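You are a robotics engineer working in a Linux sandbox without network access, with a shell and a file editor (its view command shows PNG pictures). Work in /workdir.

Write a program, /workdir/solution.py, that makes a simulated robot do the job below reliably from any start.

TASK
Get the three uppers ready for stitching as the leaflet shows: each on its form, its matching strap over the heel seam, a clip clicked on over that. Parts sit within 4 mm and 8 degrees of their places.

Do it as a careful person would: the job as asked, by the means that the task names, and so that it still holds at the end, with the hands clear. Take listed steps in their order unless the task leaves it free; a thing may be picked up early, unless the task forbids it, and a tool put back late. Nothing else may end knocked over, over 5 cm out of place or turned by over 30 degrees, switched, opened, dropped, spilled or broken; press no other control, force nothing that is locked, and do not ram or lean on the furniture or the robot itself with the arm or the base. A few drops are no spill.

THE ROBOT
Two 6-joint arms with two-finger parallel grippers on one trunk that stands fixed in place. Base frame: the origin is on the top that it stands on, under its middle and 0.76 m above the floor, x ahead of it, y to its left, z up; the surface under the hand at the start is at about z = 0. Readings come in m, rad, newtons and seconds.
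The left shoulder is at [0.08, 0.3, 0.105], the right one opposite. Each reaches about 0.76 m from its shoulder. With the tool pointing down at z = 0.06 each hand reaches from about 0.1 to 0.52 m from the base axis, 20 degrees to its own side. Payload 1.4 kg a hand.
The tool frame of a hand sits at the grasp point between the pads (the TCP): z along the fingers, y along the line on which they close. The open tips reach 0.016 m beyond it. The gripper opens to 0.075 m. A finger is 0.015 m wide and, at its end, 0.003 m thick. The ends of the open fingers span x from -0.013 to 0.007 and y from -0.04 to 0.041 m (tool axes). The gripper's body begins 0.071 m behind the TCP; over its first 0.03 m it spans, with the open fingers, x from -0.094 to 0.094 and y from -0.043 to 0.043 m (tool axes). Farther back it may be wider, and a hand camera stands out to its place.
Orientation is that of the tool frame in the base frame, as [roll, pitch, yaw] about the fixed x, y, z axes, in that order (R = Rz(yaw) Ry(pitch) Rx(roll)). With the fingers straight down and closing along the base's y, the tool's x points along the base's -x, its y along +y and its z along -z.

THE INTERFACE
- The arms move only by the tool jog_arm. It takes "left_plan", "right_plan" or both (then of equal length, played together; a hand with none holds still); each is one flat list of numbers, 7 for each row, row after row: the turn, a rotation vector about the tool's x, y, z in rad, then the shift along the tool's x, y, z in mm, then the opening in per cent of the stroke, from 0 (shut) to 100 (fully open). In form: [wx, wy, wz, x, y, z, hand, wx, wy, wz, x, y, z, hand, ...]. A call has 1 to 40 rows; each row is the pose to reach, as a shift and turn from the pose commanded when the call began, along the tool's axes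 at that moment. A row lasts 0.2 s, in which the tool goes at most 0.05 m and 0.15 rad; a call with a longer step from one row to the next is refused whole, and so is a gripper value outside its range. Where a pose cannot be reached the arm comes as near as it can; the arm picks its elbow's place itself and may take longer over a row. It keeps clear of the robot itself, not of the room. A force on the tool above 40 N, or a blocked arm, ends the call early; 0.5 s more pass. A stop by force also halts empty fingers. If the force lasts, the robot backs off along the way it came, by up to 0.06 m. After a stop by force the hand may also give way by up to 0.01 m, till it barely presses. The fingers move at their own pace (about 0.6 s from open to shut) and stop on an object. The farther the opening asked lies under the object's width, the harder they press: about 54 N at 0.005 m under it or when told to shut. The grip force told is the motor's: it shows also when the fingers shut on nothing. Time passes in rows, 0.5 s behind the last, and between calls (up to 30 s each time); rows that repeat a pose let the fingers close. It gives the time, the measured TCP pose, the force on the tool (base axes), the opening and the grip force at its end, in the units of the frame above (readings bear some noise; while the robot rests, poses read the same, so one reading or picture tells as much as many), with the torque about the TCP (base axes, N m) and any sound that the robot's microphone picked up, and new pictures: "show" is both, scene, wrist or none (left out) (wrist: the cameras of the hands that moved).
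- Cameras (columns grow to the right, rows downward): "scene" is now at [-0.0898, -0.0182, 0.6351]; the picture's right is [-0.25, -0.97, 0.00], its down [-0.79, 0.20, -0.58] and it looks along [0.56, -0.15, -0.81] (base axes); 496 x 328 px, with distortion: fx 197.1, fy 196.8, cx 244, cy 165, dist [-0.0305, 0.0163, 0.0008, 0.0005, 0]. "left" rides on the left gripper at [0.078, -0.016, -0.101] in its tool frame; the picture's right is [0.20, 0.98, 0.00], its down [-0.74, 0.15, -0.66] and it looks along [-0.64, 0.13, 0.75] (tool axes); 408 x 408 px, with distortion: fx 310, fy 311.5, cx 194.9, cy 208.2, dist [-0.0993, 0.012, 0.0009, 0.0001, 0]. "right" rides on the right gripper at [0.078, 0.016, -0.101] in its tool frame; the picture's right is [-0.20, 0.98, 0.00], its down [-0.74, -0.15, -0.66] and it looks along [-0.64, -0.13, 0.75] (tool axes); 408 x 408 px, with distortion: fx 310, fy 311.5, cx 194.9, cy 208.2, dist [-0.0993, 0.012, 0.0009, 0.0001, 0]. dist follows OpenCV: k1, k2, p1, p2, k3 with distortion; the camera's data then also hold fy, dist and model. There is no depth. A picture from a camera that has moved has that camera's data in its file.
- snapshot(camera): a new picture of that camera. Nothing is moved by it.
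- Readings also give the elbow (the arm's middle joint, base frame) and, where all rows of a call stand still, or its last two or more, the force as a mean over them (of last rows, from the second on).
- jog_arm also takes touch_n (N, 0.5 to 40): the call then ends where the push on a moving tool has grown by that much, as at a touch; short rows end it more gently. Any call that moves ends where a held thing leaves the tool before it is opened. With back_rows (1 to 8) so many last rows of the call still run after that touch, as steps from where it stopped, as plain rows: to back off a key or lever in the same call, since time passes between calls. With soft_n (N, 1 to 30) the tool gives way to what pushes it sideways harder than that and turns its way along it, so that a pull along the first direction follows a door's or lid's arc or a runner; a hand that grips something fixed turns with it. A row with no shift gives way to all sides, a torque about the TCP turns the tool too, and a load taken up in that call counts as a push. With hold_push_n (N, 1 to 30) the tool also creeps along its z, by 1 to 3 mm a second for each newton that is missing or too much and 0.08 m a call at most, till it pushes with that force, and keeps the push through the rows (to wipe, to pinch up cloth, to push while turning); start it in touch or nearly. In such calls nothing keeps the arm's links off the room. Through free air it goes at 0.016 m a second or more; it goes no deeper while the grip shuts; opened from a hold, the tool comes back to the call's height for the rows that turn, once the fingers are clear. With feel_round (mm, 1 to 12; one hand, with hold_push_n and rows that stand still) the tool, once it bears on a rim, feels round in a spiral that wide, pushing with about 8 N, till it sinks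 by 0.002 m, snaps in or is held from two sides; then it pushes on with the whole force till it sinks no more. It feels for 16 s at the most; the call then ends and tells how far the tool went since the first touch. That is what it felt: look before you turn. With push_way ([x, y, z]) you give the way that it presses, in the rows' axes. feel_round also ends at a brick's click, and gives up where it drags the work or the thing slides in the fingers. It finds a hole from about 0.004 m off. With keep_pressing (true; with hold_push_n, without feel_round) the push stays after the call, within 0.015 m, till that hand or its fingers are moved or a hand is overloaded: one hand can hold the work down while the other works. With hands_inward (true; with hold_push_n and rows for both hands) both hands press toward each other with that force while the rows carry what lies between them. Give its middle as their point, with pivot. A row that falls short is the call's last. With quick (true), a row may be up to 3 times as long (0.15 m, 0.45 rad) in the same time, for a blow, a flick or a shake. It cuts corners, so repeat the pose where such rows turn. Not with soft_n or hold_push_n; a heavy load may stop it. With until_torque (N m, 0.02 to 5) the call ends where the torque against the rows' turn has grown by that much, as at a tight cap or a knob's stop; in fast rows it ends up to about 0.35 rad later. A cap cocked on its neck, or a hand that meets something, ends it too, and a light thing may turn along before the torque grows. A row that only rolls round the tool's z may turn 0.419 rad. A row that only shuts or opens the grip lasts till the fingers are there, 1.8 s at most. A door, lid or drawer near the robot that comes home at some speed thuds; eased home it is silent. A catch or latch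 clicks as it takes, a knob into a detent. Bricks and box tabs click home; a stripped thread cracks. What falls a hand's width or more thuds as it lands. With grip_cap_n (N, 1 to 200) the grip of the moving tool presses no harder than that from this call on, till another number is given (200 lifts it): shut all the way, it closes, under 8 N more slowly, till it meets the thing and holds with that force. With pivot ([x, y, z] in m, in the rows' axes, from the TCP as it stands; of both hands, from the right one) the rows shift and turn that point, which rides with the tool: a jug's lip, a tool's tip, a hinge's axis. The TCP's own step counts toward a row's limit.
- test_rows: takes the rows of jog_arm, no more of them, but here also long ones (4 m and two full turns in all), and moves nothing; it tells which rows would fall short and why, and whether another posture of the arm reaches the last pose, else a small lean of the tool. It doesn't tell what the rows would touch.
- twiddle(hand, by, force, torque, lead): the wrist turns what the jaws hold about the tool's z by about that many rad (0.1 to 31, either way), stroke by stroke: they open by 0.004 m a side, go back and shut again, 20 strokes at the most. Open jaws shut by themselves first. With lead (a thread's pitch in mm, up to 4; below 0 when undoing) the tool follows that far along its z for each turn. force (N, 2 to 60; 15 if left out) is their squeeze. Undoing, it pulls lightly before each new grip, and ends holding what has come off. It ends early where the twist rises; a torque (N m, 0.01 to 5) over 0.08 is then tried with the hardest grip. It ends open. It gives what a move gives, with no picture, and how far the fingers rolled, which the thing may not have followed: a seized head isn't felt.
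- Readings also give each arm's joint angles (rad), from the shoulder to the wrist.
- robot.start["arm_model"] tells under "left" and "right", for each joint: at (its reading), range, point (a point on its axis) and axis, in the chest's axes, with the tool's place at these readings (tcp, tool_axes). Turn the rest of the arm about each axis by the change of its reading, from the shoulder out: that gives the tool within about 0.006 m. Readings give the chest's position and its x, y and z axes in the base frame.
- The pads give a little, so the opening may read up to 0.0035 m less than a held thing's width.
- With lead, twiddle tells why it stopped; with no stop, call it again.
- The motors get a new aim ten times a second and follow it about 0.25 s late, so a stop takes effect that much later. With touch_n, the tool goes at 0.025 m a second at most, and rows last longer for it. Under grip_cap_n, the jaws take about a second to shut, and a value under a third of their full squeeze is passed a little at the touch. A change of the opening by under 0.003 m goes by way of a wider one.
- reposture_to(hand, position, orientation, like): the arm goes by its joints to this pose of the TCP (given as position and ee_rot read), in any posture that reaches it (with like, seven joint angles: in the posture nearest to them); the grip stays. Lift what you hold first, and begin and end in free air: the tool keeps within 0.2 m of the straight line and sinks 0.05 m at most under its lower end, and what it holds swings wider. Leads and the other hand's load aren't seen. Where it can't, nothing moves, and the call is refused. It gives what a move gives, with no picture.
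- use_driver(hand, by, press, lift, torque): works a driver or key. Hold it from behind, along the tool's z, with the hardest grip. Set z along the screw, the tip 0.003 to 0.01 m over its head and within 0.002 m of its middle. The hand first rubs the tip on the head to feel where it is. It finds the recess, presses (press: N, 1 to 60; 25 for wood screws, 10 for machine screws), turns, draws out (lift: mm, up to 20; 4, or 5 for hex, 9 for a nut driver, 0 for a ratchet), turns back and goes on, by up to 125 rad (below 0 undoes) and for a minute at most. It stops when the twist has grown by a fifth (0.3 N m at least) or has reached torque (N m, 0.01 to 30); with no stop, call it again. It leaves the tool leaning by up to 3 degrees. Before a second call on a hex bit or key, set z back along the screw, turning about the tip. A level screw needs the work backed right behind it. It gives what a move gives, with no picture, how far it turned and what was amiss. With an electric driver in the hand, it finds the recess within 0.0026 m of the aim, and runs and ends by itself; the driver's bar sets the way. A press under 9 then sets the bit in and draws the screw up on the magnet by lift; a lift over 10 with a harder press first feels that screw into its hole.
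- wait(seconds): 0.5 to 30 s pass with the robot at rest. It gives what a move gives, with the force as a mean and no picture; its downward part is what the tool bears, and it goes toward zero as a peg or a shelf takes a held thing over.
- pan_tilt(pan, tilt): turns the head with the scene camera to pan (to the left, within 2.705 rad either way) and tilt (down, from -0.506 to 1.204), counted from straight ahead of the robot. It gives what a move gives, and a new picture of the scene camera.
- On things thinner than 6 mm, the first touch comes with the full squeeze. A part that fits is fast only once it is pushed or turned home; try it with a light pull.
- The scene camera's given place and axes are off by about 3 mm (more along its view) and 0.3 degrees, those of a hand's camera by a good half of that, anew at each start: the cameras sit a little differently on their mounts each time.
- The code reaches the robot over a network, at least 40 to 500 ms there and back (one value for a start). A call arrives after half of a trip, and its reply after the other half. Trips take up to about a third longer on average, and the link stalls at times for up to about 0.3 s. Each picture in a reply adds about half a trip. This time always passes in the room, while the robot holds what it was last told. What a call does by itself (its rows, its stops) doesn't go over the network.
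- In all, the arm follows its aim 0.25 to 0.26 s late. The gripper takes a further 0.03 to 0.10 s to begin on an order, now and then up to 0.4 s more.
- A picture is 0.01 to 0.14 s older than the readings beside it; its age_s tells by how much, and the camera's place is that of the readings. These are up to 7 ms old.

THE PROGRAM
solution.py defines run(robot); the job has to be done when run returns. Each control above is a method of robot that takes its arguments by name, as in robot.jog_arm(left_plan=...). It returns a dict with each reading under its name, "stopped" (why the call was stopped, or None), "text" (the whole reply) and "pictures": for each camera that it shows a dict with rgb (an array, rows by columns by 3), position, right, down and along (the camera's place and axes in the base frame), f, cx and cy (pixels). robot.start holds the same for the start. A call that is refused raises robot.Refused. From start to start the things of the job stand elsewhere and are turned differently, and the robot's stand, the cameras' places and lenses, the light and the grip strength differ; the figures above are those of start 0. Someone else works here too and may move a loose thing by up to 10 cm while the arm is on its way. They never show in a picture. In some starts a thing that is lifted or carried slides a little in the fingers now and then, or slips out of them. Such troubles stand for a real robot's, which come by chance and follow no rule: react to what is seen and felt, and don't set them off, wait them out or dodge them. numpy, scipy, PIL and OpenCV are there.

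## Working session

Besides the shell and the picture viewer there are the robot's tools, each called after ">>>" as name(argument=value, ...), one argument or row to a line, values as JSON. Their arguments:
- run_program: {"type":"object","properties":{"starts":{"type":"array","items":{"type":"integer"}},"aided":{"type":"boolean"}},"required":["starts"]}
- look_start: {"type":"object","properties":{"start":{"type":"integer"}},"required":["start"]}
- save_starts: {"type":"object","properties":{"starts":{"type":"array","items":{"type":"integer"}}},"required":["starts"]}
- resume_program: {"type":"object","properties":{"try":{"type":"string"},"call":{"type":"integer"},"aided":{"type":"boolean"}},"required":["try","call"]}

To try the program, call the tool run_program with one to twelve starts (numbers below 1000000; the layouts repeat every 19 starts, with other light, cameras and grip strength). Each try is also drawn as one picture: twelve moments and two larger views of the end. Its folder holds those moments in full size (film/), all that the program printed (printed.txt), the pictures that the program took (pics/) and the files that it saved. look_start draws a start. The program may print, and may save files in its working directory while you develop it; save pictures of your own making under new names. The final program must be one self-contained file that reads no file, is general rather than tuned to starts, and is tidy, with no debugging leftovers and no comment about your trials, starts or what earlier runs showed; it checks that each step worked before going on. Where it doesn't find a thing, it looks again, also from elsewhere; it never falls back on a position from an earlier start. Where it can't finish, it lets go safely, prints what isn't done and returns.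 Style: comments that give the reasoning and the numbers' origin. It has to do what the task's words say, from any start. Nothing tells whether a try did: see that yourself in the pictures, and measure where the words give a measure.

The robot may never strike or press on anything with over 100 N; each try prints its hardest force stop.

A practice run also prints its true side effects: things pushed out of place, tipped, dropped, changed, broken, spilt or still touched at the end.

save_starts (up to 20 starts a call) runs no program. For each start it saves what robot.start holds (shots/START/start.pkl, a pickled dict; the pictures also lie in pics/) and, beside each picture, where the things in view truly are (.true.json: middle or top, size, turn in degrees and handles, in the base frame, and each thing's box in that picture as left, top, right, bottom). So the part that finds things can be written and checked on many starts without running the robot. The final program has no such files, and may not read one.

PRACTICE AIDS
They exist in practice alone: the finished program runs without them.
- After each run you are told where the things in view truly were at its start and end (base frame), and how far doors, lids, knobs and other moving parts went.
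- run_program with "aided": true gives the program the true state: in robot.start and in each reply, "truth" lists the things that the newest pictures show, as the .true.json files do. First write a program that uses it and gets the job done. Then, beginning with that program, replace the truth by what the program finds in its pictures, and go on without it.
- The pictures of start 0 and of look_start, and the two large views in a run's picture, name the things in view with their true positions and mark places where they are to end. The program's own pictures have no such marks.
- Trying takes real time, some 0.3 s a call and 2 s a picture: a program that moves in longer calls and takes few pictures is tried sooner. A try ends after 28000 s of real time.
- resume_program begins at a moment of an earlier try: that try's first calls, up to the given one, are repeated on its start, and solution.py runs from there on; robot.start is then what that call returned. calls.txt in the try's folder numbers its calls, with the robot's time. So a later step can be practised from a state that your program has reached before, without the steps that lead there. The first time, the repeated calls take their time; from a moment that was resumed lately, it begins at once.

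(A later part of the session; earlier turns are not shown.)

```bash
cd /workdir && cat src/p4b_kinds.py src/p5_motion.py
```

```text
# --------------------------------------------------------------------------------- handling

# How far a part may be from where it was last seen, by what it rests on.
ON_TABLE = spread(6, 6, 0.3, 0.2, 0.2, 3)        # flat, but it may have been nudged
ON_FORM = spread(0.7, 0.7, 0.15, 0.1, 0.1, 0.4)  # an upper has 1.5 mm of play round its form
ON_EDGE = spread(2, 0.5, 0.3, 2, 1, 1.5)         # straps and clips slide along what they hang on
FALLEN = spread(3, 3, 0.4, 1, 1, 5)              # a strap or clip that lies on something level
LET_GO = spread(1.5, 1.5, 2, 2, 2, 2)
ASTRAY = spread(5, 5, 6, 6, 6, 4)

# A strap's fold rests on the rim, at the seam: half a wall in from the heel's outside and 0.5 mm
# more, since the wall curves away under its edges.  The clip rests on the fold.
HOOK = {paint: shift(-1.8 * MM * size, (-120.2 * size + WALL / 2 + 0.5) * MM, 56.1 * MM * size)
        for paint, size in SIZE.items()}
CLIP_SEAT = shift(z=STRAP_THICKNESS * MM)

STROKE = 0.075
# The hand's pose in the part's axes before and after the pads have closed, the part's width there,
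# the opening to come with, and a cost that ranks the grips; one more move of a part costs 1.
Grip = namedtuple("Grip", "pose hold span opening cost")


def pinch(height, thickness, width, yaw, lean):
    """A grip at this height of a strap or clip (mm), with the pads 5 mm from their tips."""
    T = up(pointing(yaw, lean) @ shift(-1.4 * MM, 0, -11 * MM), height * MM)
    span = (width if yaw % 180 else thickness) * MM
    # At a lean of -35 degrees the camera looks down the part's length and sees next to nothing of it.
    return Grip(T, T, span, span + 14 * MM,
                abs(lean - 10) / 150 + 0.3 * (yaw % 180 > 0) + 3 * ramp(-abs(lean + 35), -35, 0) ** 2)


def top_pinches(section, shoulder=-np.inf):
    """Grips near the top, with the pads above a thicker `shoulder` (mm).

    Those across the width and those that lean far get a fallen part upright again."""
    grips, pad = [], MM * np.array([(-3.8, 0, 15.9), (6.6, 0, 15.9), (6.9, 0, 4), (-14.6, 0, 4)])  # its last 12 mm
    for yaw, lean in itertools.product((0, 180, 90, 270), [*range(-60, 61, 5), -70, 70, -80, 80, -95, 95]):
        grip = pinch(*section, yaw, lean)
        T = up(grip.pose, 0 if yaw % 180 else max(0, shoulder * MM - moved(grip.pose, pad)[:, 2].min()))
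        grips.append(grip._replace(pose=T, hold=T))
    return grips


def rough_pinches(*sections):
    """Grips that get a fallen part out of a corner: narrow, or askew, so that the closing pads turn it."""
    grips = []
    for section, yaw, lean, twist, slant in itertools.product(
            sections, (0, 180, 90, 270), (60, 75, 90, 105, 120, -60, -75, -90, -105, -120), (0, 17, -17, 34, -34), (0, 20, -20)):
        if not (slant and yaw % 180):  # lying flat, it is too low for a slanted hand
            grip, pivot = pinch(*section, yaw, lean), shift(1.4 * MM, 0, 11 * MM)
            grips.append(grip._replace(pose=grip.pose @ pivot @ turn(Z, twist * DEG) @ turn(X, slant * DEG) @ inverse(pivot),
                                       opening=grip.span + (7 + abs(twist) / 3.4 + abs(slant) / 5) * MM,
                                       cost=grip.cost + 0.3 + (abs(twist) + abs(slant)) / 60))
    return grips


def waist_grips():
    """Grips across an upper's waist, low down where the walls are upright, from behind the heel or the toe.

    Far out the arm can only come at a slant; the closing pads then roll the upper by half of it."""
    grips = []
    for yaw, lean, slant in itertools.product((90, -90), (8, 0, 16, -8, 22), (0, 8, -8, 15, -15, 22, -22)):
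        pose, hold = [shift(0, -0.035, 0.023) @ turn(Y, angle * DEG) @ pointing(yaw, lean) for angle in (slant, slant / 2)]
        grips.append(Grip(pose, hold, 0.054, STROKE, abs(lean - 8) / 100 + (slant / 12) ** 2 + 0.1 * (yaw < 0)))
    return grips



def lying(side, tipped):
    """A strap or clip turned about its length and tipped over along x (degrees); side 0 is that of the long leg."""
    return turn(Y, tipped * DEG) @ turn(Z, (side + 90) * DEG)


# How each kind of part is handled.  To clear what is under the fingers, a grip may be taken up to
# `give` higher, and the part let go up to `fall` higher.  The hand looks from the heights in `hovers`
# before it takes the part, and from each (height, way back from the toe) in `approach` before it
# lowers it in strides.  `slip` is how it may shift in the hand, `rests` how it can lie on the table.
Kind = namedtuple("Kind", "grips rough give fall hovers approach stride slip rests")
UPPER_KIND = Kind(waist_grips(), [], 16 * MM, 16 * MM, (0.065, 0.042), [(0.035, 0), (0.018, 0)], 4 * MM,
                  spread(2, 0.5, 3, 1.5, 2.5, 1.5), [np.eye(4)])
# The long leg goes down outside the heel first and then comes in, till the short one is over the rim.
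STRAP_KIND = Kind(top_pinches((-4.3, 8.4, 15)), rough_pinches((-4.3, 8.4, 15), (-15, 8.6, 14)), 6 * MM, 13 * MM,
                  (0.04, 0.018), [(0.057, 0.006), (0.028, 0.004), (0.027, 0)], 2.5 * MM, spread(0.4, 0.3, 2, 1.5, 3, 1.5),
                  [lying(90, 90), lying(-90, 90), lying(0, 88.5), lying(180, 93)])
# The pads take the tab and stay 2.8 mm clear of the bow.
CLIP_KIND = Kind(top_pinches((9, 4.9, 12), shoulder=4.5), rough_pinches((10, 4.9, 12), (-4, 13.2, 13)), 6 * MM, 5 * MM,
                 (0.04, 0.016), [(0.035, 0), (0.02, 0)], 2 * MM, spread(0.4, 0.3, 2, 1.5, 3, 1.5),
                 [lying(90, 90), lying(0, 95), lying(0, 105), lying(0, 0)])


def resting(part, T, height=0.):
    """Pose T, raised or lowered till the part stands on a surface of this height."""
    return up(T, height - moved(T, part.mesh.points)[:, 2].min())


# ------------------------------------------------------------------------------------- room

def lattice(x, y, z):
    """Points about 25 mm apart on the surface of a block (mm)."""
    axes = [np.linspace(low, high, int((high - low) / 25) + 2) for low, high in (x, y, z)]
    points = np.array(list(itertools.product(*axes)))
    return MM * points[((points == points.min(0)) | (points == points.max(0))).any(1)]


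# The fingers' rail, the gripper's body with the camera, and the wrist (tool axes).
BODY = np.vstack([lattice((-60, 14), (-62, 62), (-75, -55)), lattice((-94, 94), (-43, 43), (-120, -71)),
                  lattice((-85, 0), (-40, 40), (-220, -150))])


@functools.cache
def finger_points(span, opening):
    """Points round the room that the fingers sweep between these two widths (tool axes)."""
    cuts = np.array(FINGER_CUTS) * MM
    z = np.linspace(cuts[0, 0], cuts[-1, 0], 30)
    low, high, inner, outer = [np.interp(z, cuts[:, 0], column) for column in cuts[:, 1:].T]
    edges = [(k, x) for k in range(30) for x in np.linspace(low[k], high[k], 5 if k == 29 else 2)]
    return np.array([(x, way * y, z[k]) for k, x in edges for way in (1, -1)
                     for y in np.linspace(span / 2 + inner[k], opening / 2 + outer[k] + MM, 6)])


def clearance(points, boxes):
    """Each point's distance from the nearest box (pose, low corner, high corner); negative inside."""
    least = np.full(points.shape[:-1], np.inf)
    for T, low, high in boxes:
        local = moved(inverse(T), points)
        out = np.maximum(low - local, local - high)
        least = np.minimum(least, np.linalg.norm(np.maximum(out, 0), axis=-1) + np.minimum(out.max(-1), 0))
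    return least


class Relief:
    """The height of the things over each square millimetre of the table."""

    CORNER, SIZE = np.array([-0.2, -1.]), np.array([1000, 1700])

    def __init__(self, things):
        self.exact = np.zeros(self.SIZE[::-1], np.float32)
        faces = np.vstack([moved(thing.pose(), thing.mesh.points)[thing.mesh.faces] for thing in things])
        faces = faces[np.cross(faces[:, 1] - faces[:, 0], faces[:, 2] - faces[:, 0])[:, 2] > 0]
        tops = faces[..., 2].max(1)
        for k in np.argsort(tops):
            cv2.fillConvexPoly(self.exact, self.squares(faces[k]), tops[k])
        self.widened = cv2.dilate(self.exact, np.ones((25, 25)))  # to close the gaps between BODY's points

    def squares(self, points):
        return np.clip(np.round((points[..., :2] - self.CORNER) / MM), 0, self.SIZE - 1).astype(np.int32)

    def under(self, points, widened=False):
        column, row = np.moveaxis(self.squares(points), -1, 0)
        return (self.widened if widened else self.exact)[row, column]

    def lift(self, T, fingers):
        """How much higher a hand at T must be for its fingers to clear things by 1 mm, its body by 8."""
        fingers, body = moved(T, fingers), moved(T, BODY)
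        return np.maximum(np.maximum((self.under(fingers) - fingers[..., 2]).max(-1) + MM, 0),
                          (self.under(body, True) - body[..., 2]).max(-1) + 8 * MM)


# ----------------------------------------------------------------------------------- motion

class Trouble(Exception):
    """A step did not work out; the text says what was seen or felt."""


JOINT_MARGIN = 0.02  # the arm rests up to 0.01 rad off its command; twice that is kept from a joint's end


class Arm:
    """One arm with its gripper and camera.  All poses that it is given are true ones."""

    def __init__(self, cell, side):
        self.cell, self.side, self.opening = cell, side, STROKE
        self.held, self.grasp = None, None  # the part in the fingers, and the grip that it was taken with
        belief, way = cell.belief, 1 if side == "right" else -1
        self.tool = Tool(belief, side)
        # The camera's nominal mount; at each start it sits about a millimetre off that.
        self.camera = Part(belief, side + " camera")
        self.camera.put(self.tool, frame([-0.2025 * way, 0.9793, 0], [-0.6426, -0.1329 * way, 0.7546],
                                         [0.0778, 0.016 * way, -0.1007]), spread(1.5, 1, 1.6, 0.15, 0.15, 0.15))
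        self.fingers = Part(belief, "fingers")
        self.housing = Part(belief, "housing", block((-60, 14), (-75, 75), (-100, -50), FINGER))
        self.camera.blinds = [self.fingers, self.housing]
        for part in self.camera.blinds:
            part.put(self.tool, np.eye(4), np.zeros(6))

    def read(self, reply):
        self.reading = shift(*reply[self.side + "_position"])
        self.reading[:3, :3] = Rotation.from_euler("xyz", reply[self.side + "_ee_rot"]).as_matrix()
        self.width = reply[self.side + "_grip_width"]
        self.force = np.array(reply[self.side + "_wrist_force"])
        self.tool.read(self.reading)
        self.fingers.mesh = fingers_mesh(self.width)

    def outline(self, links=6):
        """Generous blocks round the arm's first links, for what it hides in the pictures."""
        _, shoulder, elbow, wrist, _, _, tool = chain(self.side, self.tool.joints)
        blocks = [((-50, 50), (-50, 50), (-105, 45), shift(*SHOULDER[self.side])),
                  ((-42, 42), (-50, 50), (-42, 305), shoulder), ((-95, 10), (-45, 45), (0, 280), elbow),
                  ((-90, 45), (-50, 50), (-35, 115), wrist), ((-85, 100), (-65, 65), (-170, -55), tool),
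                  ((-50, 12), (-55, 55), (-55, 20), tool)]
        return functools.reduce(Mesh.__add__, [block(x, y, z, FINGER).placed(T) for x, y, z, T in blocks[:links]])

    def margin(self, T):
        return joint_margin(self.tool.joints_for(T)) - JOINT_MARGIN

    def within_reach(self, T):
        """The pose itself or, since the wrist cannot bend far enough higher up, with the fingers leant outward."""
        across = np.cross(T[:3, 3] - SHOULDER[self.side], [0, 0, 1])
        across = T[:3, :3].T @ across / np.linalg.norm(across)
        leant = (T @ step(np.r_[0, 0, 0, across * lean * DEG]) for lean in range(0, 46, 3))
        return next((pose for pose in leant if self.margin(pose) > 0), T)

    def jog(self, steps):
        """One call; `steps` lead from where the hand is."""
        plan = [float(v) for x in steps for v in (*x[3:], *x[:3] / MM, 100 * self.opening / STROKE)]
        reply = self.cell.call("jog_arm", **{self.side + "_plan": plan})
        if self.held and self.width < self.grasp.span / 2:
            lost, self.held = self.held, None
            lost.lose()
            raise Trouble(f"the {lost.name} has left the fingers")
        if reply["stopped"]:
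            raise Trouble(f"the {self.side} arm was stopped: {reply['stopped']}")

    def follow(self, readings):
        """Rows count from the hand's reading, so the arm's lag never adds up from call to call."""
        readings = list(readings) + [readings[-1]]  # the last row lets the arm come to rest
        for k in range(0, len(readings), 30):
            self.jog([gap(self.reading, T) for T in readings[k:k + 30]])

    def grip(self, opening):
        self.opening = float(np.clip(opening, 0, STROKE))
        self.jog([np.zeros(6)] * 3)

    def glide(self, goal, stride=0.015):
        """Go straight to `goal`."""
        if self.margin(goal) < -JOINT_MARGIN:
            raise Trouble(f"the {self.side} arm cannot reach the pose")
        way = gap(self.reading, chain(self.side, self.tool.joints_for(goal))[-1])
        rows = int(max(np.linalg.norm(way[:3]) / stride, np.linalg.norm(way[3:]) / 0.08)) + 1
        self.follow([self.reading @ step(way * (k + 1) / rows) for k in range(rows)])

    def rise(self, height):
        """Go straight up, or as far as the arm can without leaning."""
        for part in (1, 0.8, 0.6, 0.4, 0.2):
            goal = up(self.tool.pose(), height * part)
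            if self.margin(goal) > -JOINT_MARGIN / 2:
                self.glide(goal, stride=0.008)
                return

    def settle(self, goal, tolerance=0.6 * MM):
        """Friction leaves the hand 1 to 3 mm off its command: steer the rest away."""
        for _ in range(5):
            if np.linalg.norm(self.force) > 9:  # in free air it reads under 5 N
                raise Trouble(f"the {self.side} hand has met something")
            error = gap(self.tool.pose(), goal)
            if np.linalg.norm(error[:3]) > 0.01 or np.linalg.norm(error[3:]) > 0.08:
                self.glide(goal)
            elif np.linalg.norm(error[:3]) > tolerance or np.linalg.norm(error[3:]) > 0.7 * DEG:
                self.jog([0.8 * error])
            else:
                return

    def lower(self, goal, stride, press=7 * MM):
        """Go down to `goal` in short calls that each steer back to the vertical line through it.

        Ends at a click, or when the hand lags `press` behind its command: the arm is a spring of
        about 1 N/mm, and a truer gauge than the force reading with the joints' friction in it.
        Then eases off.  Returns the height left over the goal."""
        lag, clicks, now = 0., self.cell.clicks, self.tool.pose()
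        for _ in range(60):
            left = now[2, 3] - goal[2, 3]
            if left < 0.4 * MM or lag > press or self.cell.clicks > clicks:
                break
            drop = min(left + 0.3 * MM, stride)
            # A gain of 0.6 sideways keeps the joints' stick and slip from swinging up.
            self.jog([np.r_[-drop * now[2, :3], 0, 0, 0] + 0.6 * gap(now, up(goal, left))])
            before, now = now, self.tool.pose()
            lag = max(0., lag + drop - (before[2, 3] - now[2, 3]))
        if lag > 3 * MM:  # up to 2 mm are the joints' friction
            self.jog([np.r_[(lag - 1.5 * MM) * now[2, :3], 0, 0, 0]])
        return left

    def draw_up(self, height, across):
        """Go up in short calls that sway 1.2 mm to either side along `across`.

        Rubbing steadily on one side, a strap would lift its upper's heel till the wall wedges
        between its legs; at each change of side the heel drops back."""
        start = self.tool.pose()
        for k in range(1, round(height / (3 * MM)) + 1):
            goal = up(shift(*across * 1.2 * MM * (-1) ** k) @ start, 3 * MM * k)
            self.jog([gap(self.tool.pose(), goal)])

    def travel(self, goal):
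        """Go to `goal` by the joints, on the shortest of some routes that keeps clear of things."""
        def joints_for(T):
            joints = self.tool.joints_for(self.within_reach(T))
            return np.clip(joints, JOINT_LOW + JOINT_MARGIN, JOINT_HIGH - JOINT_MARGIN)

        def raised(T, height):
            return up(T, max(height - T[2, 3], 0))

        start, boxes = self.tool.pose(), self.cell.obstacles(self.held)
        points = np.vstack([BODY[::2], self.fingers.mesh.points])
        if self.held:
            mesh = self.held.mesh
            points = np.vstack([points, moved(self.held.local(), mesh.points[::len(mesh.points) // 60 + 1])])
        routes = []
        for height, radius in itertools.product((0, 0.10, 0.13, 0.16, 0.2), (None, 0.3, 0.24)):
            stops = [joints_for(raised(T, height)) for T in (start, goal)]
            if radius:  # draw the hand in on the way, as round the leaflet's edge
                between = [self.tool.true_pose(stops[0] + (stops[1] - stops[0]) * part) for part in (0.2, 0.8)]
                outs = [T[:2, 3] - SHOULDER[self.side][:2] for T in between]
                stops[1:1] = [joints_for(shift(*out * (radius / np.linalg.norm(out) - 1)) @ T)
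                              for T, out in zip(between, outs)]
            stops = [self.tool.joints] + stops + [joints_for(goal)]
            path = np.vstack([np.linspace(a, b, int(abs(b - a).max() / 0.05) + 2)[1:] for a, b in zip(stops, stops[1:])])
            swept = moved(np.array([self.tool.true_pose(joints) for joints in path]), points)
            tight = np.maximum(0.03 - clearance(swept, boxes).min(1), 0) / 0.01
            routes.append((np.sum(tight ** 3) + abs(np.diff(stops, axis=0)).sum(), stops))
        stops = min(routes, key=lambda route: route[0])[1]
        readings = []
        for a, b in zip(stops, stops[1:]):
            # Rows of 35 mm and 0.11 rad leave room for the lag below the 50 mm and 0.15 rad allowed.
            fine = [chain(self.side, joints)[-1] for joints in np.linspace(a, b, 11)]
            hops = np.array([gap(A, B) for A, B in zip(fine, fine[1:])]) * 10 / np.repeat([0.035, 0.11], 3)
            rows = int(np.linalg.norm(hops.reshape(-1, 3), axis=1).max()) + 1
            readings += [chain(self.side, joints)[-1] for joints in np.linspace(a, b, rows + 1)[1:]]
        self.follow(readings)

    def gaze(self, point, distance, yaws):
        """Bring the camera so far from the point, looking toward the first of the yaws (degrees) that it can."""
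        boxes, points = self.cell.obstacles(), np.vstack([BODY, fingers_mesh(STROKE).points])
        for back, yaw, lean in itertools.product((0, 0.03, 0.06), yaws, (10, 0, 20, -10, 30)):
            # The point then shows a little below the picture's middle, clear of the open fingers.
            T = shift(*point) @ pointing(yaw, lean) @ shift(0.01, 0, 0.12 - distance - back)
            if self.margin(T) > 0.02 and clearance(moved(T, points), boxes).min() > 0.012:
                self.opening = STROKE
                self.travel(T)
                return True
        return False

    def park(self, swing=None, reach=0.3):
        """Wait high above the table, turned by `swing` degrees about the shoulder or else aside."""
        if swing is None:
            swing = -50 if self.side == "right" else 35
        goal = shift(*SHOULDER[self.side][:2]) @ turn(Z, swing * DEG) @ shift(reach, 0, 0.17) @ pointing(0, 22)
        if apart(self.tool.pose(), goal)[0] > 0.03:
            self.travel(goal)
```

```bash
cd /workdir && cat src/p6_cell.py src/p7_plan.py
```

```text
# ------------------------------------------------------------------------------- the cell

GOOD = 0.55  # share of borders matched: a right fit has over 0.7, in deep shade 0.58; a wrong one under 0.5
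# Where to look for a part: at `poses` on a parent, each moved by the level `shifts`, within `sigma`.
Guess = namedtuple("Guess", "parent sigma poses shifts")
# Swing (degrees) and reach of the right and the left arm, and the head's pan, for views past the arms.
LOOKOUTS = [((), (), 0), ((50, 0.45), (), -0.7),
            ((-75, 0.42), (70, 0.42), 0.15), ((70, 0.45), (70, 0.42), -0.95)]
POLE = block((-45, 45), (-45, 45), (0, 40), FINGER)  # the foot of the head's pole, which slants backward


class Cell:
    """The robot and what it knows of the things round it."""

    def __init__(self, robot):
        belief = Belief()
        self.robot, self.belief, self.clicks = robot, belief, 0
        self.arms = {side: Arm(self, side) for side in ("right", "left")}
        self.head, self.shade = Part(belief, "head camera"), Part(belief, "robot")
        self.shade.anchor, self.head.blinds = np.eye(4), [self.shade]
        self.board = Part(belief, "board", board_mesh(), WOOD)
        self.holder = Part(belief, "holder", holder_mesh(), WOOD)
        self.uppers = {paint: Part(belief, f"{name} upper", upper_mesh(paint), paint, UPPER_KIND)
                       for paint, name in NAMES.items()}
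        self.straps = {paint: Part(belief, f"{name} strap", strap_mesh(paint), paint, STRAP_KIND)
                       for paint, name in NAMES.items()}
        self.clips = [Part(belief, "clip", clip_mesh(), YELLOW, CLIP_KIND) for _ in CLIP_SLOTS]
        self.things = [self.board, self.holder, *self.uppers.values(), *self.straps.values(), *self.clips]
        for clip, slot in zip(self.clips, CLIP_SLOTS):
            clip.put(self.holder, slot, ON_EDGE)
        self.read(robot.start)

    def read(self, reply):
        self.reply = reply
        self.clicks += any(sound in str(reply.get("heard")) for sound in ("snap", "click"))
        for arm in self.arms.values():
            arm.read(reply)

    def call(self, control, **arguments):
        try:
            reply = getattr(self.robot, control)(**arguments)
        except self.robot.Refused as refusal:
            raise Trouble(f"{control} was refused: {refusal}") from None
        if "right_position" in reply:  # a snapshot comes without readings
            self.read(reply)
        return reply

    def riders(self, part):
        return [thing for thing in self.things if thing.parent is part and thing.anchor is not None]

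    def others(self, part):
        """The known things, but for this part and what it carries."""
        return [thing for thing in self.things if thing.known() and part not in thing.lineage()]

    def fixtures(self):
        """Boxes (pose, low corner, high corner) round what is never moved."""
        boxes = [(shift(z=-1), -np.ones(3) * [2, 2, 1], np.ones(3) * [2, 2, 1]),  # the table
                 (shift(), np.array([-0.3, -0.045, 0]), np.array([0.045, 0.045, 1]))]  # the head's pole
        for shoulder in SHOULDER.values():  # each arm's foot plate and first two joints
            boxes += [(shift(*shoulder[:2]), np.array([-0.05, -0.1, 0]), np.array([0.05, 0.1, 0.025])),
                      (shift(*shoulder[:2]), np.array([-0.05, -0.05, 0]), np.array([0.055, 0.05, 0.15]))]
        if self.board.known():  # the leaflet stands behind the board's toe end and leans away from it
            boxes.append((self.board.pose() @ shift(0, 0.155) @ turn(X, -15 * DEG),
                          np.array([-0.24, 0, -0.05]), np.array([0.24, 0.2, 0.3])))
        return boxes

    def obstacles(self, but=None):
        return self.fixtures() + [(thing.pose(), thing.mesh.points.min(0), thing.mesh.points.max(0))
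                                  for thing in self.others(but)]

    # -- looking

    def fit(self, view, camera, subjects, start=None):
        others = [part for part in self.things + camera.blinds if part.known() and part not in subjects]
        return Fit(view, camera, subjects, others, start)

    def covered(self, view, camera, parts, paints):
        """Which pixels show one of these paints on one of these parts."""
        grid = np.stack(np.meshgrid(*[np.arange(1, size, 3) for size in view.size]), -1)
        back = inverse(camera.pose())
        paint = cast([(part.mesh, back @ part.pose()) for part in parts], view.rays(grid))[1]
        mask = np.isin(paint, paints).reshape(grid.shape[:2]).astype(np.uint8)
        return cv2.resize(mask, tuple(view.size), interpolation=cv2.INTER_NEAREST)

    def blobs(self, view, camera, part, size):
        """Where patches (`size` px or more) of the part's paint lie that no known thing explains."""
        known = self.covered(view, camera, self.others(part) + camera.blinds + [self.shade], [part.paint, FINGER])
        blobs = cv2.GaussianBlur(view.maps[part.paint] * (1 - cv2.dilate(known, np.ones((5, 5)))), (0, 0), size / 2)
        v, u = np.nonzero((blobs == cv2.dilate(blobs, np.ones((17, 17)))) & (blobs > 0.25))
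        rays, eye = view.rays(np.c_[u, v][np.argsort(-blobs[v, u])]), camera.pose()
        depth = cast([(thing.mesh, inverse(eye) @ thing.pose()) for thing in self.others(part)], rays)[0]
        depth = np.minimum(depth, eye[2, 3] / np.maximum(-rays @ eye[2, :3], 1e-3))  # or the table
        # The patch is on the part, about half its lying height before what is behind it.
        depth -= 0.02 if part.kind in (None, UPPER_KIND) else 0.005
        spots = moved(eye, rays * depth[:, None])
        return [spot for spot in spots if spot[0] > -0.05 and np.linalg.norm(spot - SHOULDER["right"]) < 0.82]

    def search(self, view, camera, part, guesses):
        """Fit the likeliest poses of each guess and keep the best, if it is convincing.

        With no sigma in a guess, the part is where it was and the camera is not."""
        riders, hidden = self.riders(part), self.covered(view, camera, camera.blinds, [FINGER]) > 0

        def match(T, shifts, x=None):
            back, shifts = inverse(camera.pose(x)), shifts @ levelled(T)[:3, :3].T
            items = [(part.mesh, back @ T)] + [(rider.mesh, back @ T @ rider.local()) for rider in riders]
            scores = scan(view, items, shifts @ back[:3, :3].T, hidden)
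            return scores.max(), shift(*shifts[scores.argmax()]) @ T

        # The head's camera shows so few borders that the painted areas must bear them out; near by,
        # a strap seen on edge has hardly any area.
        before, rated, least = (part.parent, part.anchor, part.sigma), [], 0.35 if camera is self.head else -0.1
        for parent, sigma, poses, shifts in guesses:
            base = parent.pose() if parent else np.eye(4)
            hits = sorted((match(base @ T, shifts) for T in poses), key=lambda hit: -hit[0])
            for area, T in hits[:5 if len(guesses) < 3 else 2]:
                if area > least - 0.25:
                    if sigma is not None:
                        part.put(parent, inverse(base) @ T, sigma)
                    fit = self.fit(view, camera, [part], inverse(camera.pose()) @ T if sigma is None else None)
                    area = match(part.pose(fit.x), np.zeros((1, 3)), fit.x)[0]
                    if fit.share(part) > GOOD and area > least:
                        rating = (area + 0.5) * fit.share(part) * (0.85 if sigma is ASTRAY else 1)  # it fits anything
                        rated.append((rating, (parent, part.anchor, sigma), fit))
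        part.parent, part.anchor, part.sigma = before
        if rated:
            _, found, fit = max(rated, key=lambda choice: choice[0])
            if found[2] is not None:
                part.put(*found)
            fit.accept()
        return bool(rated)

    def spot(self, view, part):
        """Look for a part all over the table in a picture of the head's camera."""
        # Board and holder must be within the right arm's reach; the left can hand uppers on to it.
        spots = [spot for spot in self.blobs(view, self.head, part, 7)
                 if part.kind or np.linalg.norm(spot - SHOULDER["right"]) < 0.6]
        poses = [shift(*spot[:2]) @ turn(Z, yaw * DEG) for spot in spots[:5] for yaw in range(0, 360, 15)]
        # The blob may lie anywhere on the part.
        return self.search(view, self.head, part, [Guess(None, ON_TABLE, poses, grid_of(*part.mesh.points.max(0)[:2]))])

    def overview(self, picture):
        """The view of the head's camera, with the robot as it stands in it."""
        view, self.head.anchor = View(picture), frame(picture["right"], picture["along"], picture["position"])
        self.shade.mesh = POLE + self.arms["right"].outline() + self.arms["left"].outline()
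        return view

    def find(self, *parts):
        """Find big parts with the head's camera, moving the arms out of its way; tells whether all were."""
        for right, left, pan in LOOKOUTS:
            self.arms["left"].park(*left)
            self.arms["right"].park(*right)
            view = self.overview(self.call("pan_tilt", pan=pan, tilt=0.98)["pictures"]["scene"])
            for part in parts:
                if not part.known() and self.spot(view, part):
                    part.loosen()  # this camera's place is itself some millimetres off
            if all(part.known() for part in parts):
                return True
        return False

    def snap(self, arm):
        self.view = View(self.call("snapshot", camera=arm.side)["pictures"][arm.side])
        self.shade.mesh = POLE + self.arms["right"].outline(1) + self.arms["left"].outline(1)

    def look(self, arm, *wanted, again=False):
        """Fit parts in a picture of the hand's camera; returns those that are not as expected.

        What rides on them, the board and the empty fingers are fitted too: they tie down the camera."""
        if not again:
            self.snap(arm)
        riders = [rider for part in wanted if part is not self.board for rider in self.riders(part)]
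        subjects = list(dict.fromkeys([*wanted, *riders, self.board] + ([] if arm.held else [arm.fingers])))
        missing = []
        while subjects:
            fit = self.fit(self.view, arm.camera, subjects)
            # A part that shows only a few borders cannot be judged; that will do for a rider.
            wrong = [part for part in subjects if fit.share(part) < GOOD and (fit.shown[part] > 11 or part in wanted)]
            if not wrong:
                fit.accept()
                break
            missing.append(min(wrong, key=fit.share))
            subjects.remove(missing[-1])
        return missing


def grid_of(x, y):
    """Up to some 400 shifts that cover so much to either side."""
    pitch = max(np.sqrt(x * y) / 10, 1.5 * MM)
    return np.array([(a, b, 0) for a in np.arange(-x, x + pitch / 2, pitch) for b in np.arange(-y, y + pitch / 2, pitch)])


# --------------------------------------------------------------------------------- planning

class Place(namedtuple("Place", "base rest footing release cost", defaults=(np.eye(4), 0.))):
    """Where a part can rest: a pose on another thing or, with no base, on the table.

    `footing` is the part's sigma there, and `release` leads on to the pose in which it is let go."""

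    def pose(self):
        return self.base.pose() @ self.rest if self.base else self.rest

    def holds(self, part):
        """Within 3 mm and 6 degrees: the job's 4 and 8, less what the pictures may be off."""
        angle = 1.5 if part.kind is UPPER_KIND else 6  # an upper is long: at 1.5 degrees its ends are 3 mm off
        return part.known() and part.parent is self.base and all(apart(self.rest, part.local()) < [3 * MM, angle * DEG])


def seat_of(cell, upper):
    return Place(cell.board, SEAT[upper.paint], ON_FORM)


def berths(cell, part):
    """The free places on other things that a part fits."""
    if part.kind in (None, UPPER_KIND):
        return [seat_of(cell, part)] if part.kind else []
    slots, lift = (STRAP_SLOTS, np.eye(4)) if part.kind is STRAP_KIND else (CLIP_SLOTS, CLIP_SEAT)
    places = [Place(cell.holder, slot @ turn(Z, way), ON_EDGE) for slot in slots for way in (0, np.pi) if cell.holder.known()]
    places += [Place(upper, HOOK[paint] @ lift, ON_EDGE, cost=0.4)  # a heel is harder to leave again
               for paint, upper in cell.uppers.items() if seat_of(cell, upper).holds(upper)]
    taken = [thing.pose() for thing in cell.others(part) if thing.kind is part.kind]
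    return [place for place in places if all(apart(place.pose(), T)[0] > 0.025 for T in taken)]


def perches(cell, part):
    """Where a strap or clip can wait.  On the holder's straight edges it may be let go aslant: it swings back."""
    places = berths(cell, part)
    return [place for place in places if part.kind is STRAP_KIND and place.base is not cell.holder] + [
        place._replace(release=up(turn(Y, tilt * DEG), 7.5 * MM * abs(np.sin(tilt * DEG))), cost=abs(tilt) / 100)
        for place in places if place.base is cell.holder for tilt in (0, 25, -25, 48, -48)]


def bench(cell, pitch):
    """Points on the stretch of table that the job's things are laid out on."""
    return moved(cell.board.pose(), [(x, y, 0) for x in np.arange(-0.42, 0.43, pitch) for y in np.arange(-0.23, 0.1, pitch)])


def spots(cell, part, rests):
    """Free places on the table for a part that lies in one of these ways; the nearer, the cheaper."""
    boxes, here = cell.obstacles(part)[1:], part.pose()[:3, 3]
    points = part.mesh.points[::len(part.mesh.points) // 60 + 1]
    rests = [resting(part, turn(Z, yaw * DEG) @ rest) for rest in rests for yaw in range(0, 360, 30)]
    poses = np.array([shift(x, y) @ rest for x, y, _ in bench(cell, 0.06) for rest in rests]).reshape(-1, 4, 4)
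    return [Place(None, T, ON_TABLE if part.kind is UPPER_KIND else FALLEN, cost=0.6 + np.linalg.norm(T[:3, 3] - here))
            for T in poses[clearance(moved(poses, points), boxes).min(1) > 0.03]]


class Planner:
    """Finds the cheapest chain of moves that gets a part to a goal.

    A stop on the way lets the hand take a new grip, or the left arm pass the part on to the right."""

    def __init__(self, cell, part):
        self.cell, self.part, self.kind, self.arms = cell, part, part.kind, list(cell.arms.values())
        self.relief, self.fixtures = Relief(cell.others(part)), cell.fixtures()[1:]

    def lift(self, T, grip):
        return self.relief.lift(T, finger_points(grip.span, grip.opening))

    def strain(self, poses, grip, allowance):
        """For each of the hand's poses and each arm, what it costs to be there; infinite where it cannot be."""
        costs = np.full((len(poses), 2), np.inf)
        # The hand comes from above, so the fingers must point down and close nearly level.
        some = np.flatnonzero((poses[:, 2, 2] < -0.3) & (abs(poses[:, 2, 1]) < 0.42))
        if not len(some):
            return costs
        margins = np.stack([np.minimum(arm.margin(poses[some]), arm.margin(up(poses[some], self.kind.approach[-1][0])))
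                            for arm in self.arms], 1)
        some, margins = some[margins.max(1) > -0.01], margins[margins.max(1) > -0.01]
        if len(some):
            T = poses[some]
            lift, room = self.lift(T, grip), clearance(moved(T, BODY[::3]), self.fixtures).min(1)
            cost = 0.6 * lift / allowance + ramp(-room, -0.03, 0) ** 2 + 0.6 * ramp(np.arccos(-T[:, 2, 2]), 0.4, 1.2)
            costs[some] = np.where((margins > -0.01) & ((lift < allowance) & (room > 0))[:, None],
                                   cost[:, None] + ramp(-margins, -0.12, 0.01) ** 2, np.inf)
        return costs

    def taking(self, grips, poses):
        """Costs by pose, grip and arm; the left arm is the second choice."""
        return np.stack([self.strain(np.array(poses) @ grip.pose, grip, self.kind.give) + grip.cost
                         for grip in grips], 1) + [0, 0.3]

    def putting(self, grips, places):
        """Costs by place, grip and arm; only the right arm is calibrated well enough to fit parts."""
        poses = np.array([place.pose() @ place.release for place in places])
        extra = np.array([[[place.cost, np.inf if place.base else place.cost]] for place in places])
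        return np.stack([self.strain(poses @ grip.hold, grip, self.kind.fall) for grip in grips], 1) + extra

    def next_move(self, goals, failed=()):
        """The arm, grip and place of the first move.  Grips like the `failed` ones cost more."""
        part, grips = self.part, self.kind.grips
        if part.parent in [arm.tool for arm in self.arms]:
            firsts = [arm.grasp._replace(hold=inverse(part.local())) for arm in self.arms if arm.held is part]
            start = np.array([0 if arm.held is part else np.inf for arm in self.arms])
        else:
            firsts = grips + ([] if part.parent else self.kind.rough)
            start = self.taking(firsts, [part.pose()])[0]
            firsts, start = zip(*[(grip, costs + 0.3 * sum(apart(grip.pose, other.pose)[1] < 0.25 for other in failed))
                                  for grip, costs in zip(firsts, start) if costs.min() < np.inf] or [(grips[0], start[0])])
        total, stops = start + self.putting(firsts, goals), []
        upright = part.pose()[2, :3]  # no grip turns a part over on the table
        rests = [rest for rest in self.kind.rests if rest[2, :3] @ upright > 0.5]
        # Stops are only worked out while the best chain so far costs more than one with them would.
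        for least, more in [(1.2, lambda: perches(self.cell, part)), (2.6, lambda: spots(self.cell, part, rests))]:
            if total.min() > least and (stops := stops + more()):
                taking, putting = self.taking(grips, [stop.pose() for stop in stops]), self.putting(grips, goals + stops)
                ahead = np.r_[np.zeros(len(goals)), np.full(len(stops), np.inf)][:, None, None]
                for _ in range(3):
                    ahead[len(goals):, 0, 0] = 1 + (taking + (putting + ahead).min(0)).min((1, 2))
                best = np.argsort(ahead.ravel())[:150]
                total = np.full((len(ahead), len(firsts), 2), np.inf)
                total[best] = start + self.putting(firsts, [(goals + stops)[k] for k in best]) + ahead[best]
        if total.min() == np.inf:
            raise Trouble(f"no grip gets the {part.name} from where it is to its place")
        place, grip, arm = np.unravel_index(total.argmin(), total.shape)
        self.cost = total.min()
        return self.arms[arm], firsts[grip], (goals + stops)[place]
```

```bash
cd /workdir && cat src/p8_watch.py src/p9_job.py
```

```text
# --------------------------------------------------------------------------------- watching

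ALONG = np.outer(np.arange(-20, 21) * MM, [1, 0, 0])  # how far along its edge a hanging part is looked for


def middle(part):
    return moved(part.pose(), (part.mesh.points.min(0) + part.mesh.points.max(0)) / 2)


class Watch:
    """Keeps the belief true with the hands' cameras."""

    def __init__(self, cell):
        self.cell, self.right = cell, cell.arms["right"]
        self.sweeps = Counter()

    def calibrate(self):
        """Views of the bolted board from several sides reveal the right arm's errors."""
        cell, arm, board = self.cell, self.right, self.cell.board
        board.loosen(spread(4, 4, 0.1, 0.05, 0.05, 0.5))
        arm.opening, seen = STROKE, 0
        for yaw, x, y in [(90, 0, -0.05), (130, 0.06, -0.04), (175, 0.06, -0.06), (60, -0.12, -0.05),
                          (5, -0.05, -0.05), (50, 0.02, -0.1)]:
            arm.travel(board.pose() @ shift(x, y, 0.13) @ pointing(yaw, 12))
            cell.snap(arm)
            poses = [board.pose() @ turn(Z, angle * DEG) for angle in range(-9, 10, 3)]
            seen += (seen and not cell.look(arm, board, again=True)
                     or cell.search(cell.view, arm.camera, board, [Guess(None, None, poses, grid_of(0.04, 0.04))]))
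        if seen < 3:
            board.lose()
            raise Trouble("the hand's camera does not see the board")

    def guesses(self, part, spot, loose=True):
        """How a part may rest near a spot: in a place that it fits or, if `loose`, level or leaning on something."""
        guesses = [Guess(place.base, place.footing, [place.rest], ALONG if place.footing is ON_EDGE else np.zeros((1, 3)))
                   for place in berths(self.cell, part) if np.linalg.norm(place.pose()[:3, 3] - spot) < 0.05]
        if not loose:
            return guesses
        big = part.kind in (None, UPPER_KIND)
        height = float(Relief(self.cell.others(part)).under(spot))
        centred = shift(*-(part.mesh.points.min(0) + part.mesh.points.max(0)) / 2)

        def poses(height, tilts):
            return [resting(part, shift(*spot) @ turn(Z, yaw * DEG) @ turn(Y, tilt * DEG) @ rest @ centred, height)
                    for rest in (part.kind.rests if part.kind else [np.eye(4)])
                    for yaw in np.arange(0, 360, 7.5 if big else 15) for tilt in tilts]

        shifts = grid_of(0.06, 0.06) if big else grid_of(0.018, 0.018)
        guesses += [Guess(None, ON_TABLE if big else FALLEN, poses(level, [0]), shifts) for level in {0., height}]
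        return guesses + ([Guess(None, ASTRAY, poses(height, [-15, 15]), shifts)] if part.kind else [])

    def refind(self, arm, part):
        """Search the last picture round where a part was."""
        # One picture is not enough to tell a fallen strap or clip from the things round it.
        guesses = self.guesses(part, middle(part), loose=part.sigma is not ON_EDGE)
        if not self.cell.search(self.cell.view, arm.camera, part, guesses):
            part.lose()
            raise Trouble(f"the {part.name} is not where it was")

    def locate(self, arm, part):
        """Make sure in a new picture where a part is that the hand is about to take, and what it rests on."""
        expected, things = part.pose(), [thing for thing in part.lineage()[::-1] if thing is not self.cell.board]
        for thing in things:
            thing.loosen()
        missing = self.cell.look(arm, *things)
        for thing in things:
            if thing in missing:
                self.refind(arm, thing)
        if any(apart(expected, part.pose()) > [0.025, 15 * DEG]):
            raise Trouble(f"the {part.name} has moved")

    def check_hold(self, arm, base=None):
        """See how the held part sits in the fingers, and where the thing is that it goes on."""
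        cell, part = self.cell, arm.held
        bases = [] if base in (None, cell.board) else [base]
        for thing in [part] + bases:
            thing.loosen()
        missing = cell.look(arm, part, *bases)
        if part in missing:  # it slides down between the pads and swings about them
            poses = [shift(z=0.01) @ turn(Y, angle * DEG) @ shift(z=-0.01) @ part.local() for angle in range(-30, 31, 6)]
            slides = np.outer(np.arange(-0.6, 0.1, 0.02) * np.ptp(part.mesh.points[:, 2]), [0, 0, 1])
            if not cell.search(cell.view, arm.camera, part, [Guess(arm.tool, part.sigma, poses, slides)]):
                raise Trouble(f"the {part.name} is not seen in the fingers")
        part.sigma = part.kind.slip
        if base in missing and bases:
            self.refind(arm, base)
            raise Trouble(f"the {base.name} has moved")

    def inspect(self, upper):
        """Look at an upper on its form and at what hangs on its heel; if in doubt, from other sides too."""
        cell, arm, seat = self.cell, self.right, seat_of(self.cell, upper)
        things = doubtful = [upper] + cell.riders(upper)
        # From the side a strap stands out against the background; from a little behind, the form's tag shows too.
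        for yaws in [(20, 160, 90), (160, 20, 90), (65, 115, 90)]:
            if doubtful and arm.gaze((seat.pose() @ HOOK[upper.paint])[:3, 3], 0.17, heading(seat.pose()) / DEG + np.array(yaws)):
                for thing in doubtful:
                    thing.loosen(LET_GO)
                missing = cell.look(arm, *doubtful)
                doubtful = [thing for thing in doubtful if thing in missing]
        for rider in things[1:]:
            rider.sigma = ON_EDGE
        if seat.holds(upper):
            upper.put(cell.board, levelled(upper.local(), BOARD_TOP * MM), ON_FORM)
        for thing in doubtful:
            self.refind(arm, thing)

    def survey_holder(self):
        """See which way the holder faces and which strap hangs where, from more sides if the fingers hide one."""
        cell, arm, holder = self.cell, self.right, self.cell.holder
        views = [holder.pose() @ turn(Z, side * DEG) @ shift(-0.04, 0, 0.12) @ pointing(0, 10) for side in range(-150, 180, 60)]
        arm.opening = STROKE
        for T in sorted(views, key=lambda T: -arm.margin(arm.within_reach(T)))[:3]:
            straps = [strap for strap in cell.straps.values() if strap.anchor is None and strap.lost_at is None]
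            if straps:
                arm.travel(T)
                cell.look(arm)
                self.refind(arm, holder)
            for strap in straps:
                cell.search(cell.view, arm.camera, strap, [Guess(holder, ON_EDGE, STRAP_SLOTS, ALONG)])

    def identify(self, part, spot, yaws):
        """Search two close pictures round a spot; the second looks across what the first has shown."""
        cell, arm = self.cell, self.right
        for _ in range(2):
            part.parent = part.anchor = None
            if not arm.gaze(spot, 0.25 if part.kind in (None, UPPER_KIND) else 0.165, yaws):
                return False
            cell.look(arm)
            if not cell.search(cell.view, arm.camera, part, self.guesses(part, spot)):
                return False
            spot = middle(part)
            x, y = np.linalg.svd((moved(part.pose(), part.mesh.points) - spot)[:, :2], full_matrices=False)[2][0]
            yaws = np.arctan2(y, x) / DEG + np.array([70, -70, 110, -110, 40, -40, 140, -140])
        return True

    def sweep(self, part):
        """Go over the table with the right hand's camera, outward from where the part was; each time from another side."""
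        cell, arm, tried = self.cell, self.right, []
        aside = (0, 60, -60)[self.sweeps[part] % 3]
        self.sweeps[part] += 1
        origin = (cell.board.pose() if part.lost_at is None else part.lost_at)[:3, 3] * [1, 1, 0]
        for point in [origin] + sorted(bench(cell, 0.14), key=lambda point: np.linalg.norm(point - origin)):
            x, y, _ = point - SHOULDER["right"]
            yaws = np.arctan2(y, x) / DEG + np.array([aside, 0, 45, -45, 90, -90])
            if arm.gaze(point, 0.27, yaws):
                cell.look(arm)
                blobs = cell.blobs(cell.view, arm.camera, part, 24 if part.kind in (None, UPPER_KIND) else 6)
                for spot in [spot for spot in blobs if all(np.linalg.norm(spot - other) > 0.025 for other in tried)][:2]:
                    tried.append(spot)
                    if self.identify(part, spot, yaws):
                        return
        raise Trouble(f"the {part.name} is nowhere to be seen")

    def seek(self, part):
        """Find a part that is not known, or the thing that it rests on."""
        part = part.lineage()[-1]
        if part.kind in (None, UPPER_KIND):
            self.cell.find(part)
        elif part.lost_at is None and not self.cell.holder.known():
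            return self.seek(self.cell.holder)
        elif part.lost_at is None:
            self.survey_holder()
        if not part.known():
            self.sweep(part)


# ---------------------------------------------------------------------------------- the job

class Job:
    TRIES = 16  # searches and moves that one step may take, stops on the way and failed ones included

    def __init__(self, robot):
        self.cell = Cell(robot)
        self.watch = Watch(self.cell)
        self.calibrated = self.reviewed = False
        self.fast = set()  # the clips that have clicked on
        self.failed = {part: [] for part in self.cell.things}  # grips that did not work out
        self.fumbles = 0  # troubles since the held part was taken

    # -- taking and putting

    def take(self, arm, part, grip):
        cell, kind = self.cell, part.kind

        def goal(height=0.):
            T = part.pose() @ grip.pose
            return up(T, height + min(Planner(cell, part).lift(T, grip), kind.give))

        for other in set(cell.arms.values()) - {arm}:
            other.park()
        arm.opening = grip.opening
        arm.travel(goal(kind.hovers[0]))
        self.watch.locate(arm, part)
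        self.failed[part].append(grip)  # till it has worked
        arm.settle(arm.within_reach(goal(kind.hovers[1])), 1.5 * MM)
        self.watch.locate(arm, part)
        left = arm.lower(goal(), kind.hovers[1] / 4, 9 * MM)
        if left > kind.hovers[1] / 4:
            raise Trouble(f"the fingers met something {left / MM:.0f} mm before the {part.name}")
        if kind is UPPER_KIND:
            self.watch.locate(arm, part)
        arm.settle(goal(), 1.5 * MM if kind is UPPER_KIND else 0.9 * MM)
        arm.grip(0)
        if abs(arm.width / grip.span - 1) > 0.3:
            width = arm.width
            arm.grip(grip.opening)
            raise Trouble(f"the fingers closed to {width / MM:.1f} mm on the {part.name}")
        # The pads centre the part and turn it flat against them; how far a slanted one rolls is uncertain.
        origin = Place(part.parent, part.local(), part.sigma)
        error = gap(arm.tool.pose(), part.pose() @ grip.pose) * [1, 0, 1, 0, 1, 0]
        roll = apart(grip.pose, grip.hold)[1] * np.array([0, 0.03, 0, 0.8, 0, 0.2])
        arm.held, arm.grasp, self.fumbles = part, grip, 0
        part.put(arm.tool, step(error) @ inverse(grip.hold), np.hypot(kind.slip, roll))
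        if not self.lift_off(arm, origin.base):
            self.let_go(arm, origin)
            self.watch.inspect(origin.base)
            raise Trouble(f"the {origin.base.name} came along with the {part.name}")
        self.fast.discard(part)
        self.watch.check_hold(arm)
        self.failed[part].pop()

    def lift_off(self, arm, base):
        """Raise the held part and tell whether it came free.  If a heel comes along, both go down again."""
        start, height = arm.tool.pose(), arm.held.kind.approach[0][0]
        if base and base.kind is UPPER_KIND:
            arm.draw_up(0.027, base.pose()[:3, 1])  # 5 mm more than a strap's short leg
            base.loosen()
            if base in self.cell.look(arm, base):
                arm.lower(start, 3 * MM)
                return False
            height -= 0.027
        arm.rise(height)
        return True

    def put(self, arm, place):
        cell, part, kind = self.cell, arm.held, arm.held.kind
        pressed, clicks = kind is CLIP_KIND and place.base in cell.uppers.values(), cell.clicks

        def goal(height=0., back=0.):
            return up(place.pose() @ shift(y=-back) @ place.release @ inverse(part.local()), height)

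        arm.travel(goal(*kind.approach[0]))
        if place.base:  # the table is found by touch alone
            self.watch.check_hold(arm, place.base)
            for offsets in kind.approach[1:]:
                arm.settle(arm.within_reach(goal(*offsets)), 0.8 * MM)
                self.watch.check_hold(arm, place.base)
            arm.settle(goal(*kind.approach[-1]), 0.8 * MM)
        lift = Planner(cell, part).lift(goal(), arm.grasp)
        if lift > kind.fall or arm.margin(goal()) < -JOINT_MARGIN:
            raise Trouble(f"the {part.name} has slid too far in the fingers")
        if pressed:  # a clip clicks at about 5 N; it gets up to 16
            arm.lower(goal(-4 * MM), kind.stride, 18 * MM)
            home = cell.clicks > clicks
        else:  # the others fall the last bit
            home = arm.lower(goal(max(lift, 0.5 * MM)), kind.stride) < 6 * MM or not place.base
        if not home and self.lift_off(arm, place.base):  # what holds against a pull is home too
            raise Trouble(f"the {part.name} did not go home")
        if pressed:
            self.fast.add(part)
        self.let_go(arm, place)

    def let_go(self, arm, place):
        part, arm.held = arm.held, None
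        part.put(place.base, place.rest, place.footing)
        arm.grip(arm.grasp.opening)
        arm.rise(0.05 if part.kind is UPPER_KIND else 0.03)

    def put_away(self, arm):
        """Free the hand: hang the part up or, if it keeps giving trouble, set it on the table as it is held."""
        cell, part = self.cell, arm.held
        places = spots(cell, part, [part.pose() @ shift(*inverse(part.pose())[:3, 3])])
        self.put(arm, Planner(cell, part).next_move(places + (perches(cell, part) if self.fumbles < 3 else []))[2])

    # -- the steps

    def goals(self, part, upper):
        if part is upper:
            return [seat_of(self.cell, upper)]
        # An upper may sit 1.5 mm to one side on its form.  The strap goes halfway between its seam and the
        # form's middle, and the clip halfway between the seam and the strap, so that each is close to both.
        hook = HOOK[upper.paint]
        if part.kind is STRAP_KIND:
            return [Place(upper, hook @ shift(gap(upper.local() @ hook, SEAT[upper.paint] @ hook)[X] / 2), ON_EDGE)]
        seat = hook @ shift(*gap(hook, self.cell.straps[upper.paint].local())[:2] / 2) @ CLIP_SEAT
        return [Place(upper, seat @ turn(Z, way), ON_EDGE) for way in (0, np.pi)]

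    def advance(self, part, upper):
        """Do what is due next to get the part to its place with this upper."""
        self.reviewed = False
        arm = next((arm for arm in self.cell.arms.values() if arm.held), None)
        if arm and (arm.held is not part or self.fumbles >= 3):
            self.put_away(arm)
        elif not part.known():
            self.watch.seek(part)
        else:
            goals = self.goals(part, upper)
            if not arm:
                arm, grip, _ = Planner(self.cell, part).next_move(goals, self.failed[part])
                self.take(arm, part, grip)
            place = Planner(self.cell, part).next_move(goals)[2]
            self.put(arm, place)
            if any(place is goal for goal in goals):
                self.watch.inspect(upper)

    def prepare(self):
        cell = self.cell
        cell.find(cell.board, cell.holder, *cell.uppers.values())
        if not cell.board.known():
            raise Trouble("the head's camera does not see the board")
        self.watch.calibrate()
        self.calibrated = True

    def review(self):
        for upper in self.cell.uppers.values():
            self.watch.inspect(upper)
        self.reviewed = True

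    def open_steps(self):
        """What is left to do, in the leaflet's order: a text and an action for each step."""
        cell = self.cell
        if not self.calibrated:
            yield "finding the board", self.prepare
        for paint in (BLACK, BLUE, RED):  # black first: that clears the table beside the board
            upper = cell.uppers[paint]
            if not seat_of(cell, upper).holds(upper):
                yield f"the {upper.name} on its form", functools.partial(self.advance, upper, upper)
        bare = [upper for upper in cell.uppers.values() if not self.fast & set(cell.riders(upper))]
        for upper in bare:  # red first: its strap may need a stop on a free heel
            strap = cell.straps[upper.paint]
            if not Place(upper, HOOK[upper.paint], ON_EDGE).holds(strap):
                yield f"the {strap.name} over its seam", functools.partial(self.advance, strap, upper)
        for upper in bare:
            free = [clip for clip in cell.clips if clip not in self.fast or clip.parent not in cell.uppers.values()]
            clip = max(free, key=lambda clip: clip.parent is not cell.holder)  # one that is on its way comes first
            yield f"a clip on the {upper.name}", functools.partial(self.advance, clip, upper)
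        if not self.reviewed:
            yield "the last look at all three", self.review

    def attempt(self, action):
        """Run an action; after trouble, draw the hands up."""
        try:
            action()
        except Trouble as trouble:
            print(f"Trouble: {trouble}.")
            self.fumbles += 1
            for arm in self.cell.arms.values():
                if arm.tool.pose()[2, 3] < 0.11:
                    with contextlib.suppress(Trouble):
                        arm.rise(0.04)

    def work(self):
        tries = Counter()
        for text, action in iter(lambda: next(self.open_steps(), None), None):
            tries[text] += 1
            if tries[text] > self.TRIES:
                return
            self.attempt(action)

    def finish(self):
        for arm in self.cell.arms.values():
            for _ in range(5):
                if arm.held:
                    self.attempt(functools.partial(self.put_away, arm))
            self.attempt(arm.park)
        left = [text for text, _ in self.open_steps()]
        print(f"Not done: {'; '.join(left)}." if left else "All three uppers are ready for stitching.")


def run(robot):
    job = Job(robot)
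    try:
        job.work()
    finally:
        job.finish()
```

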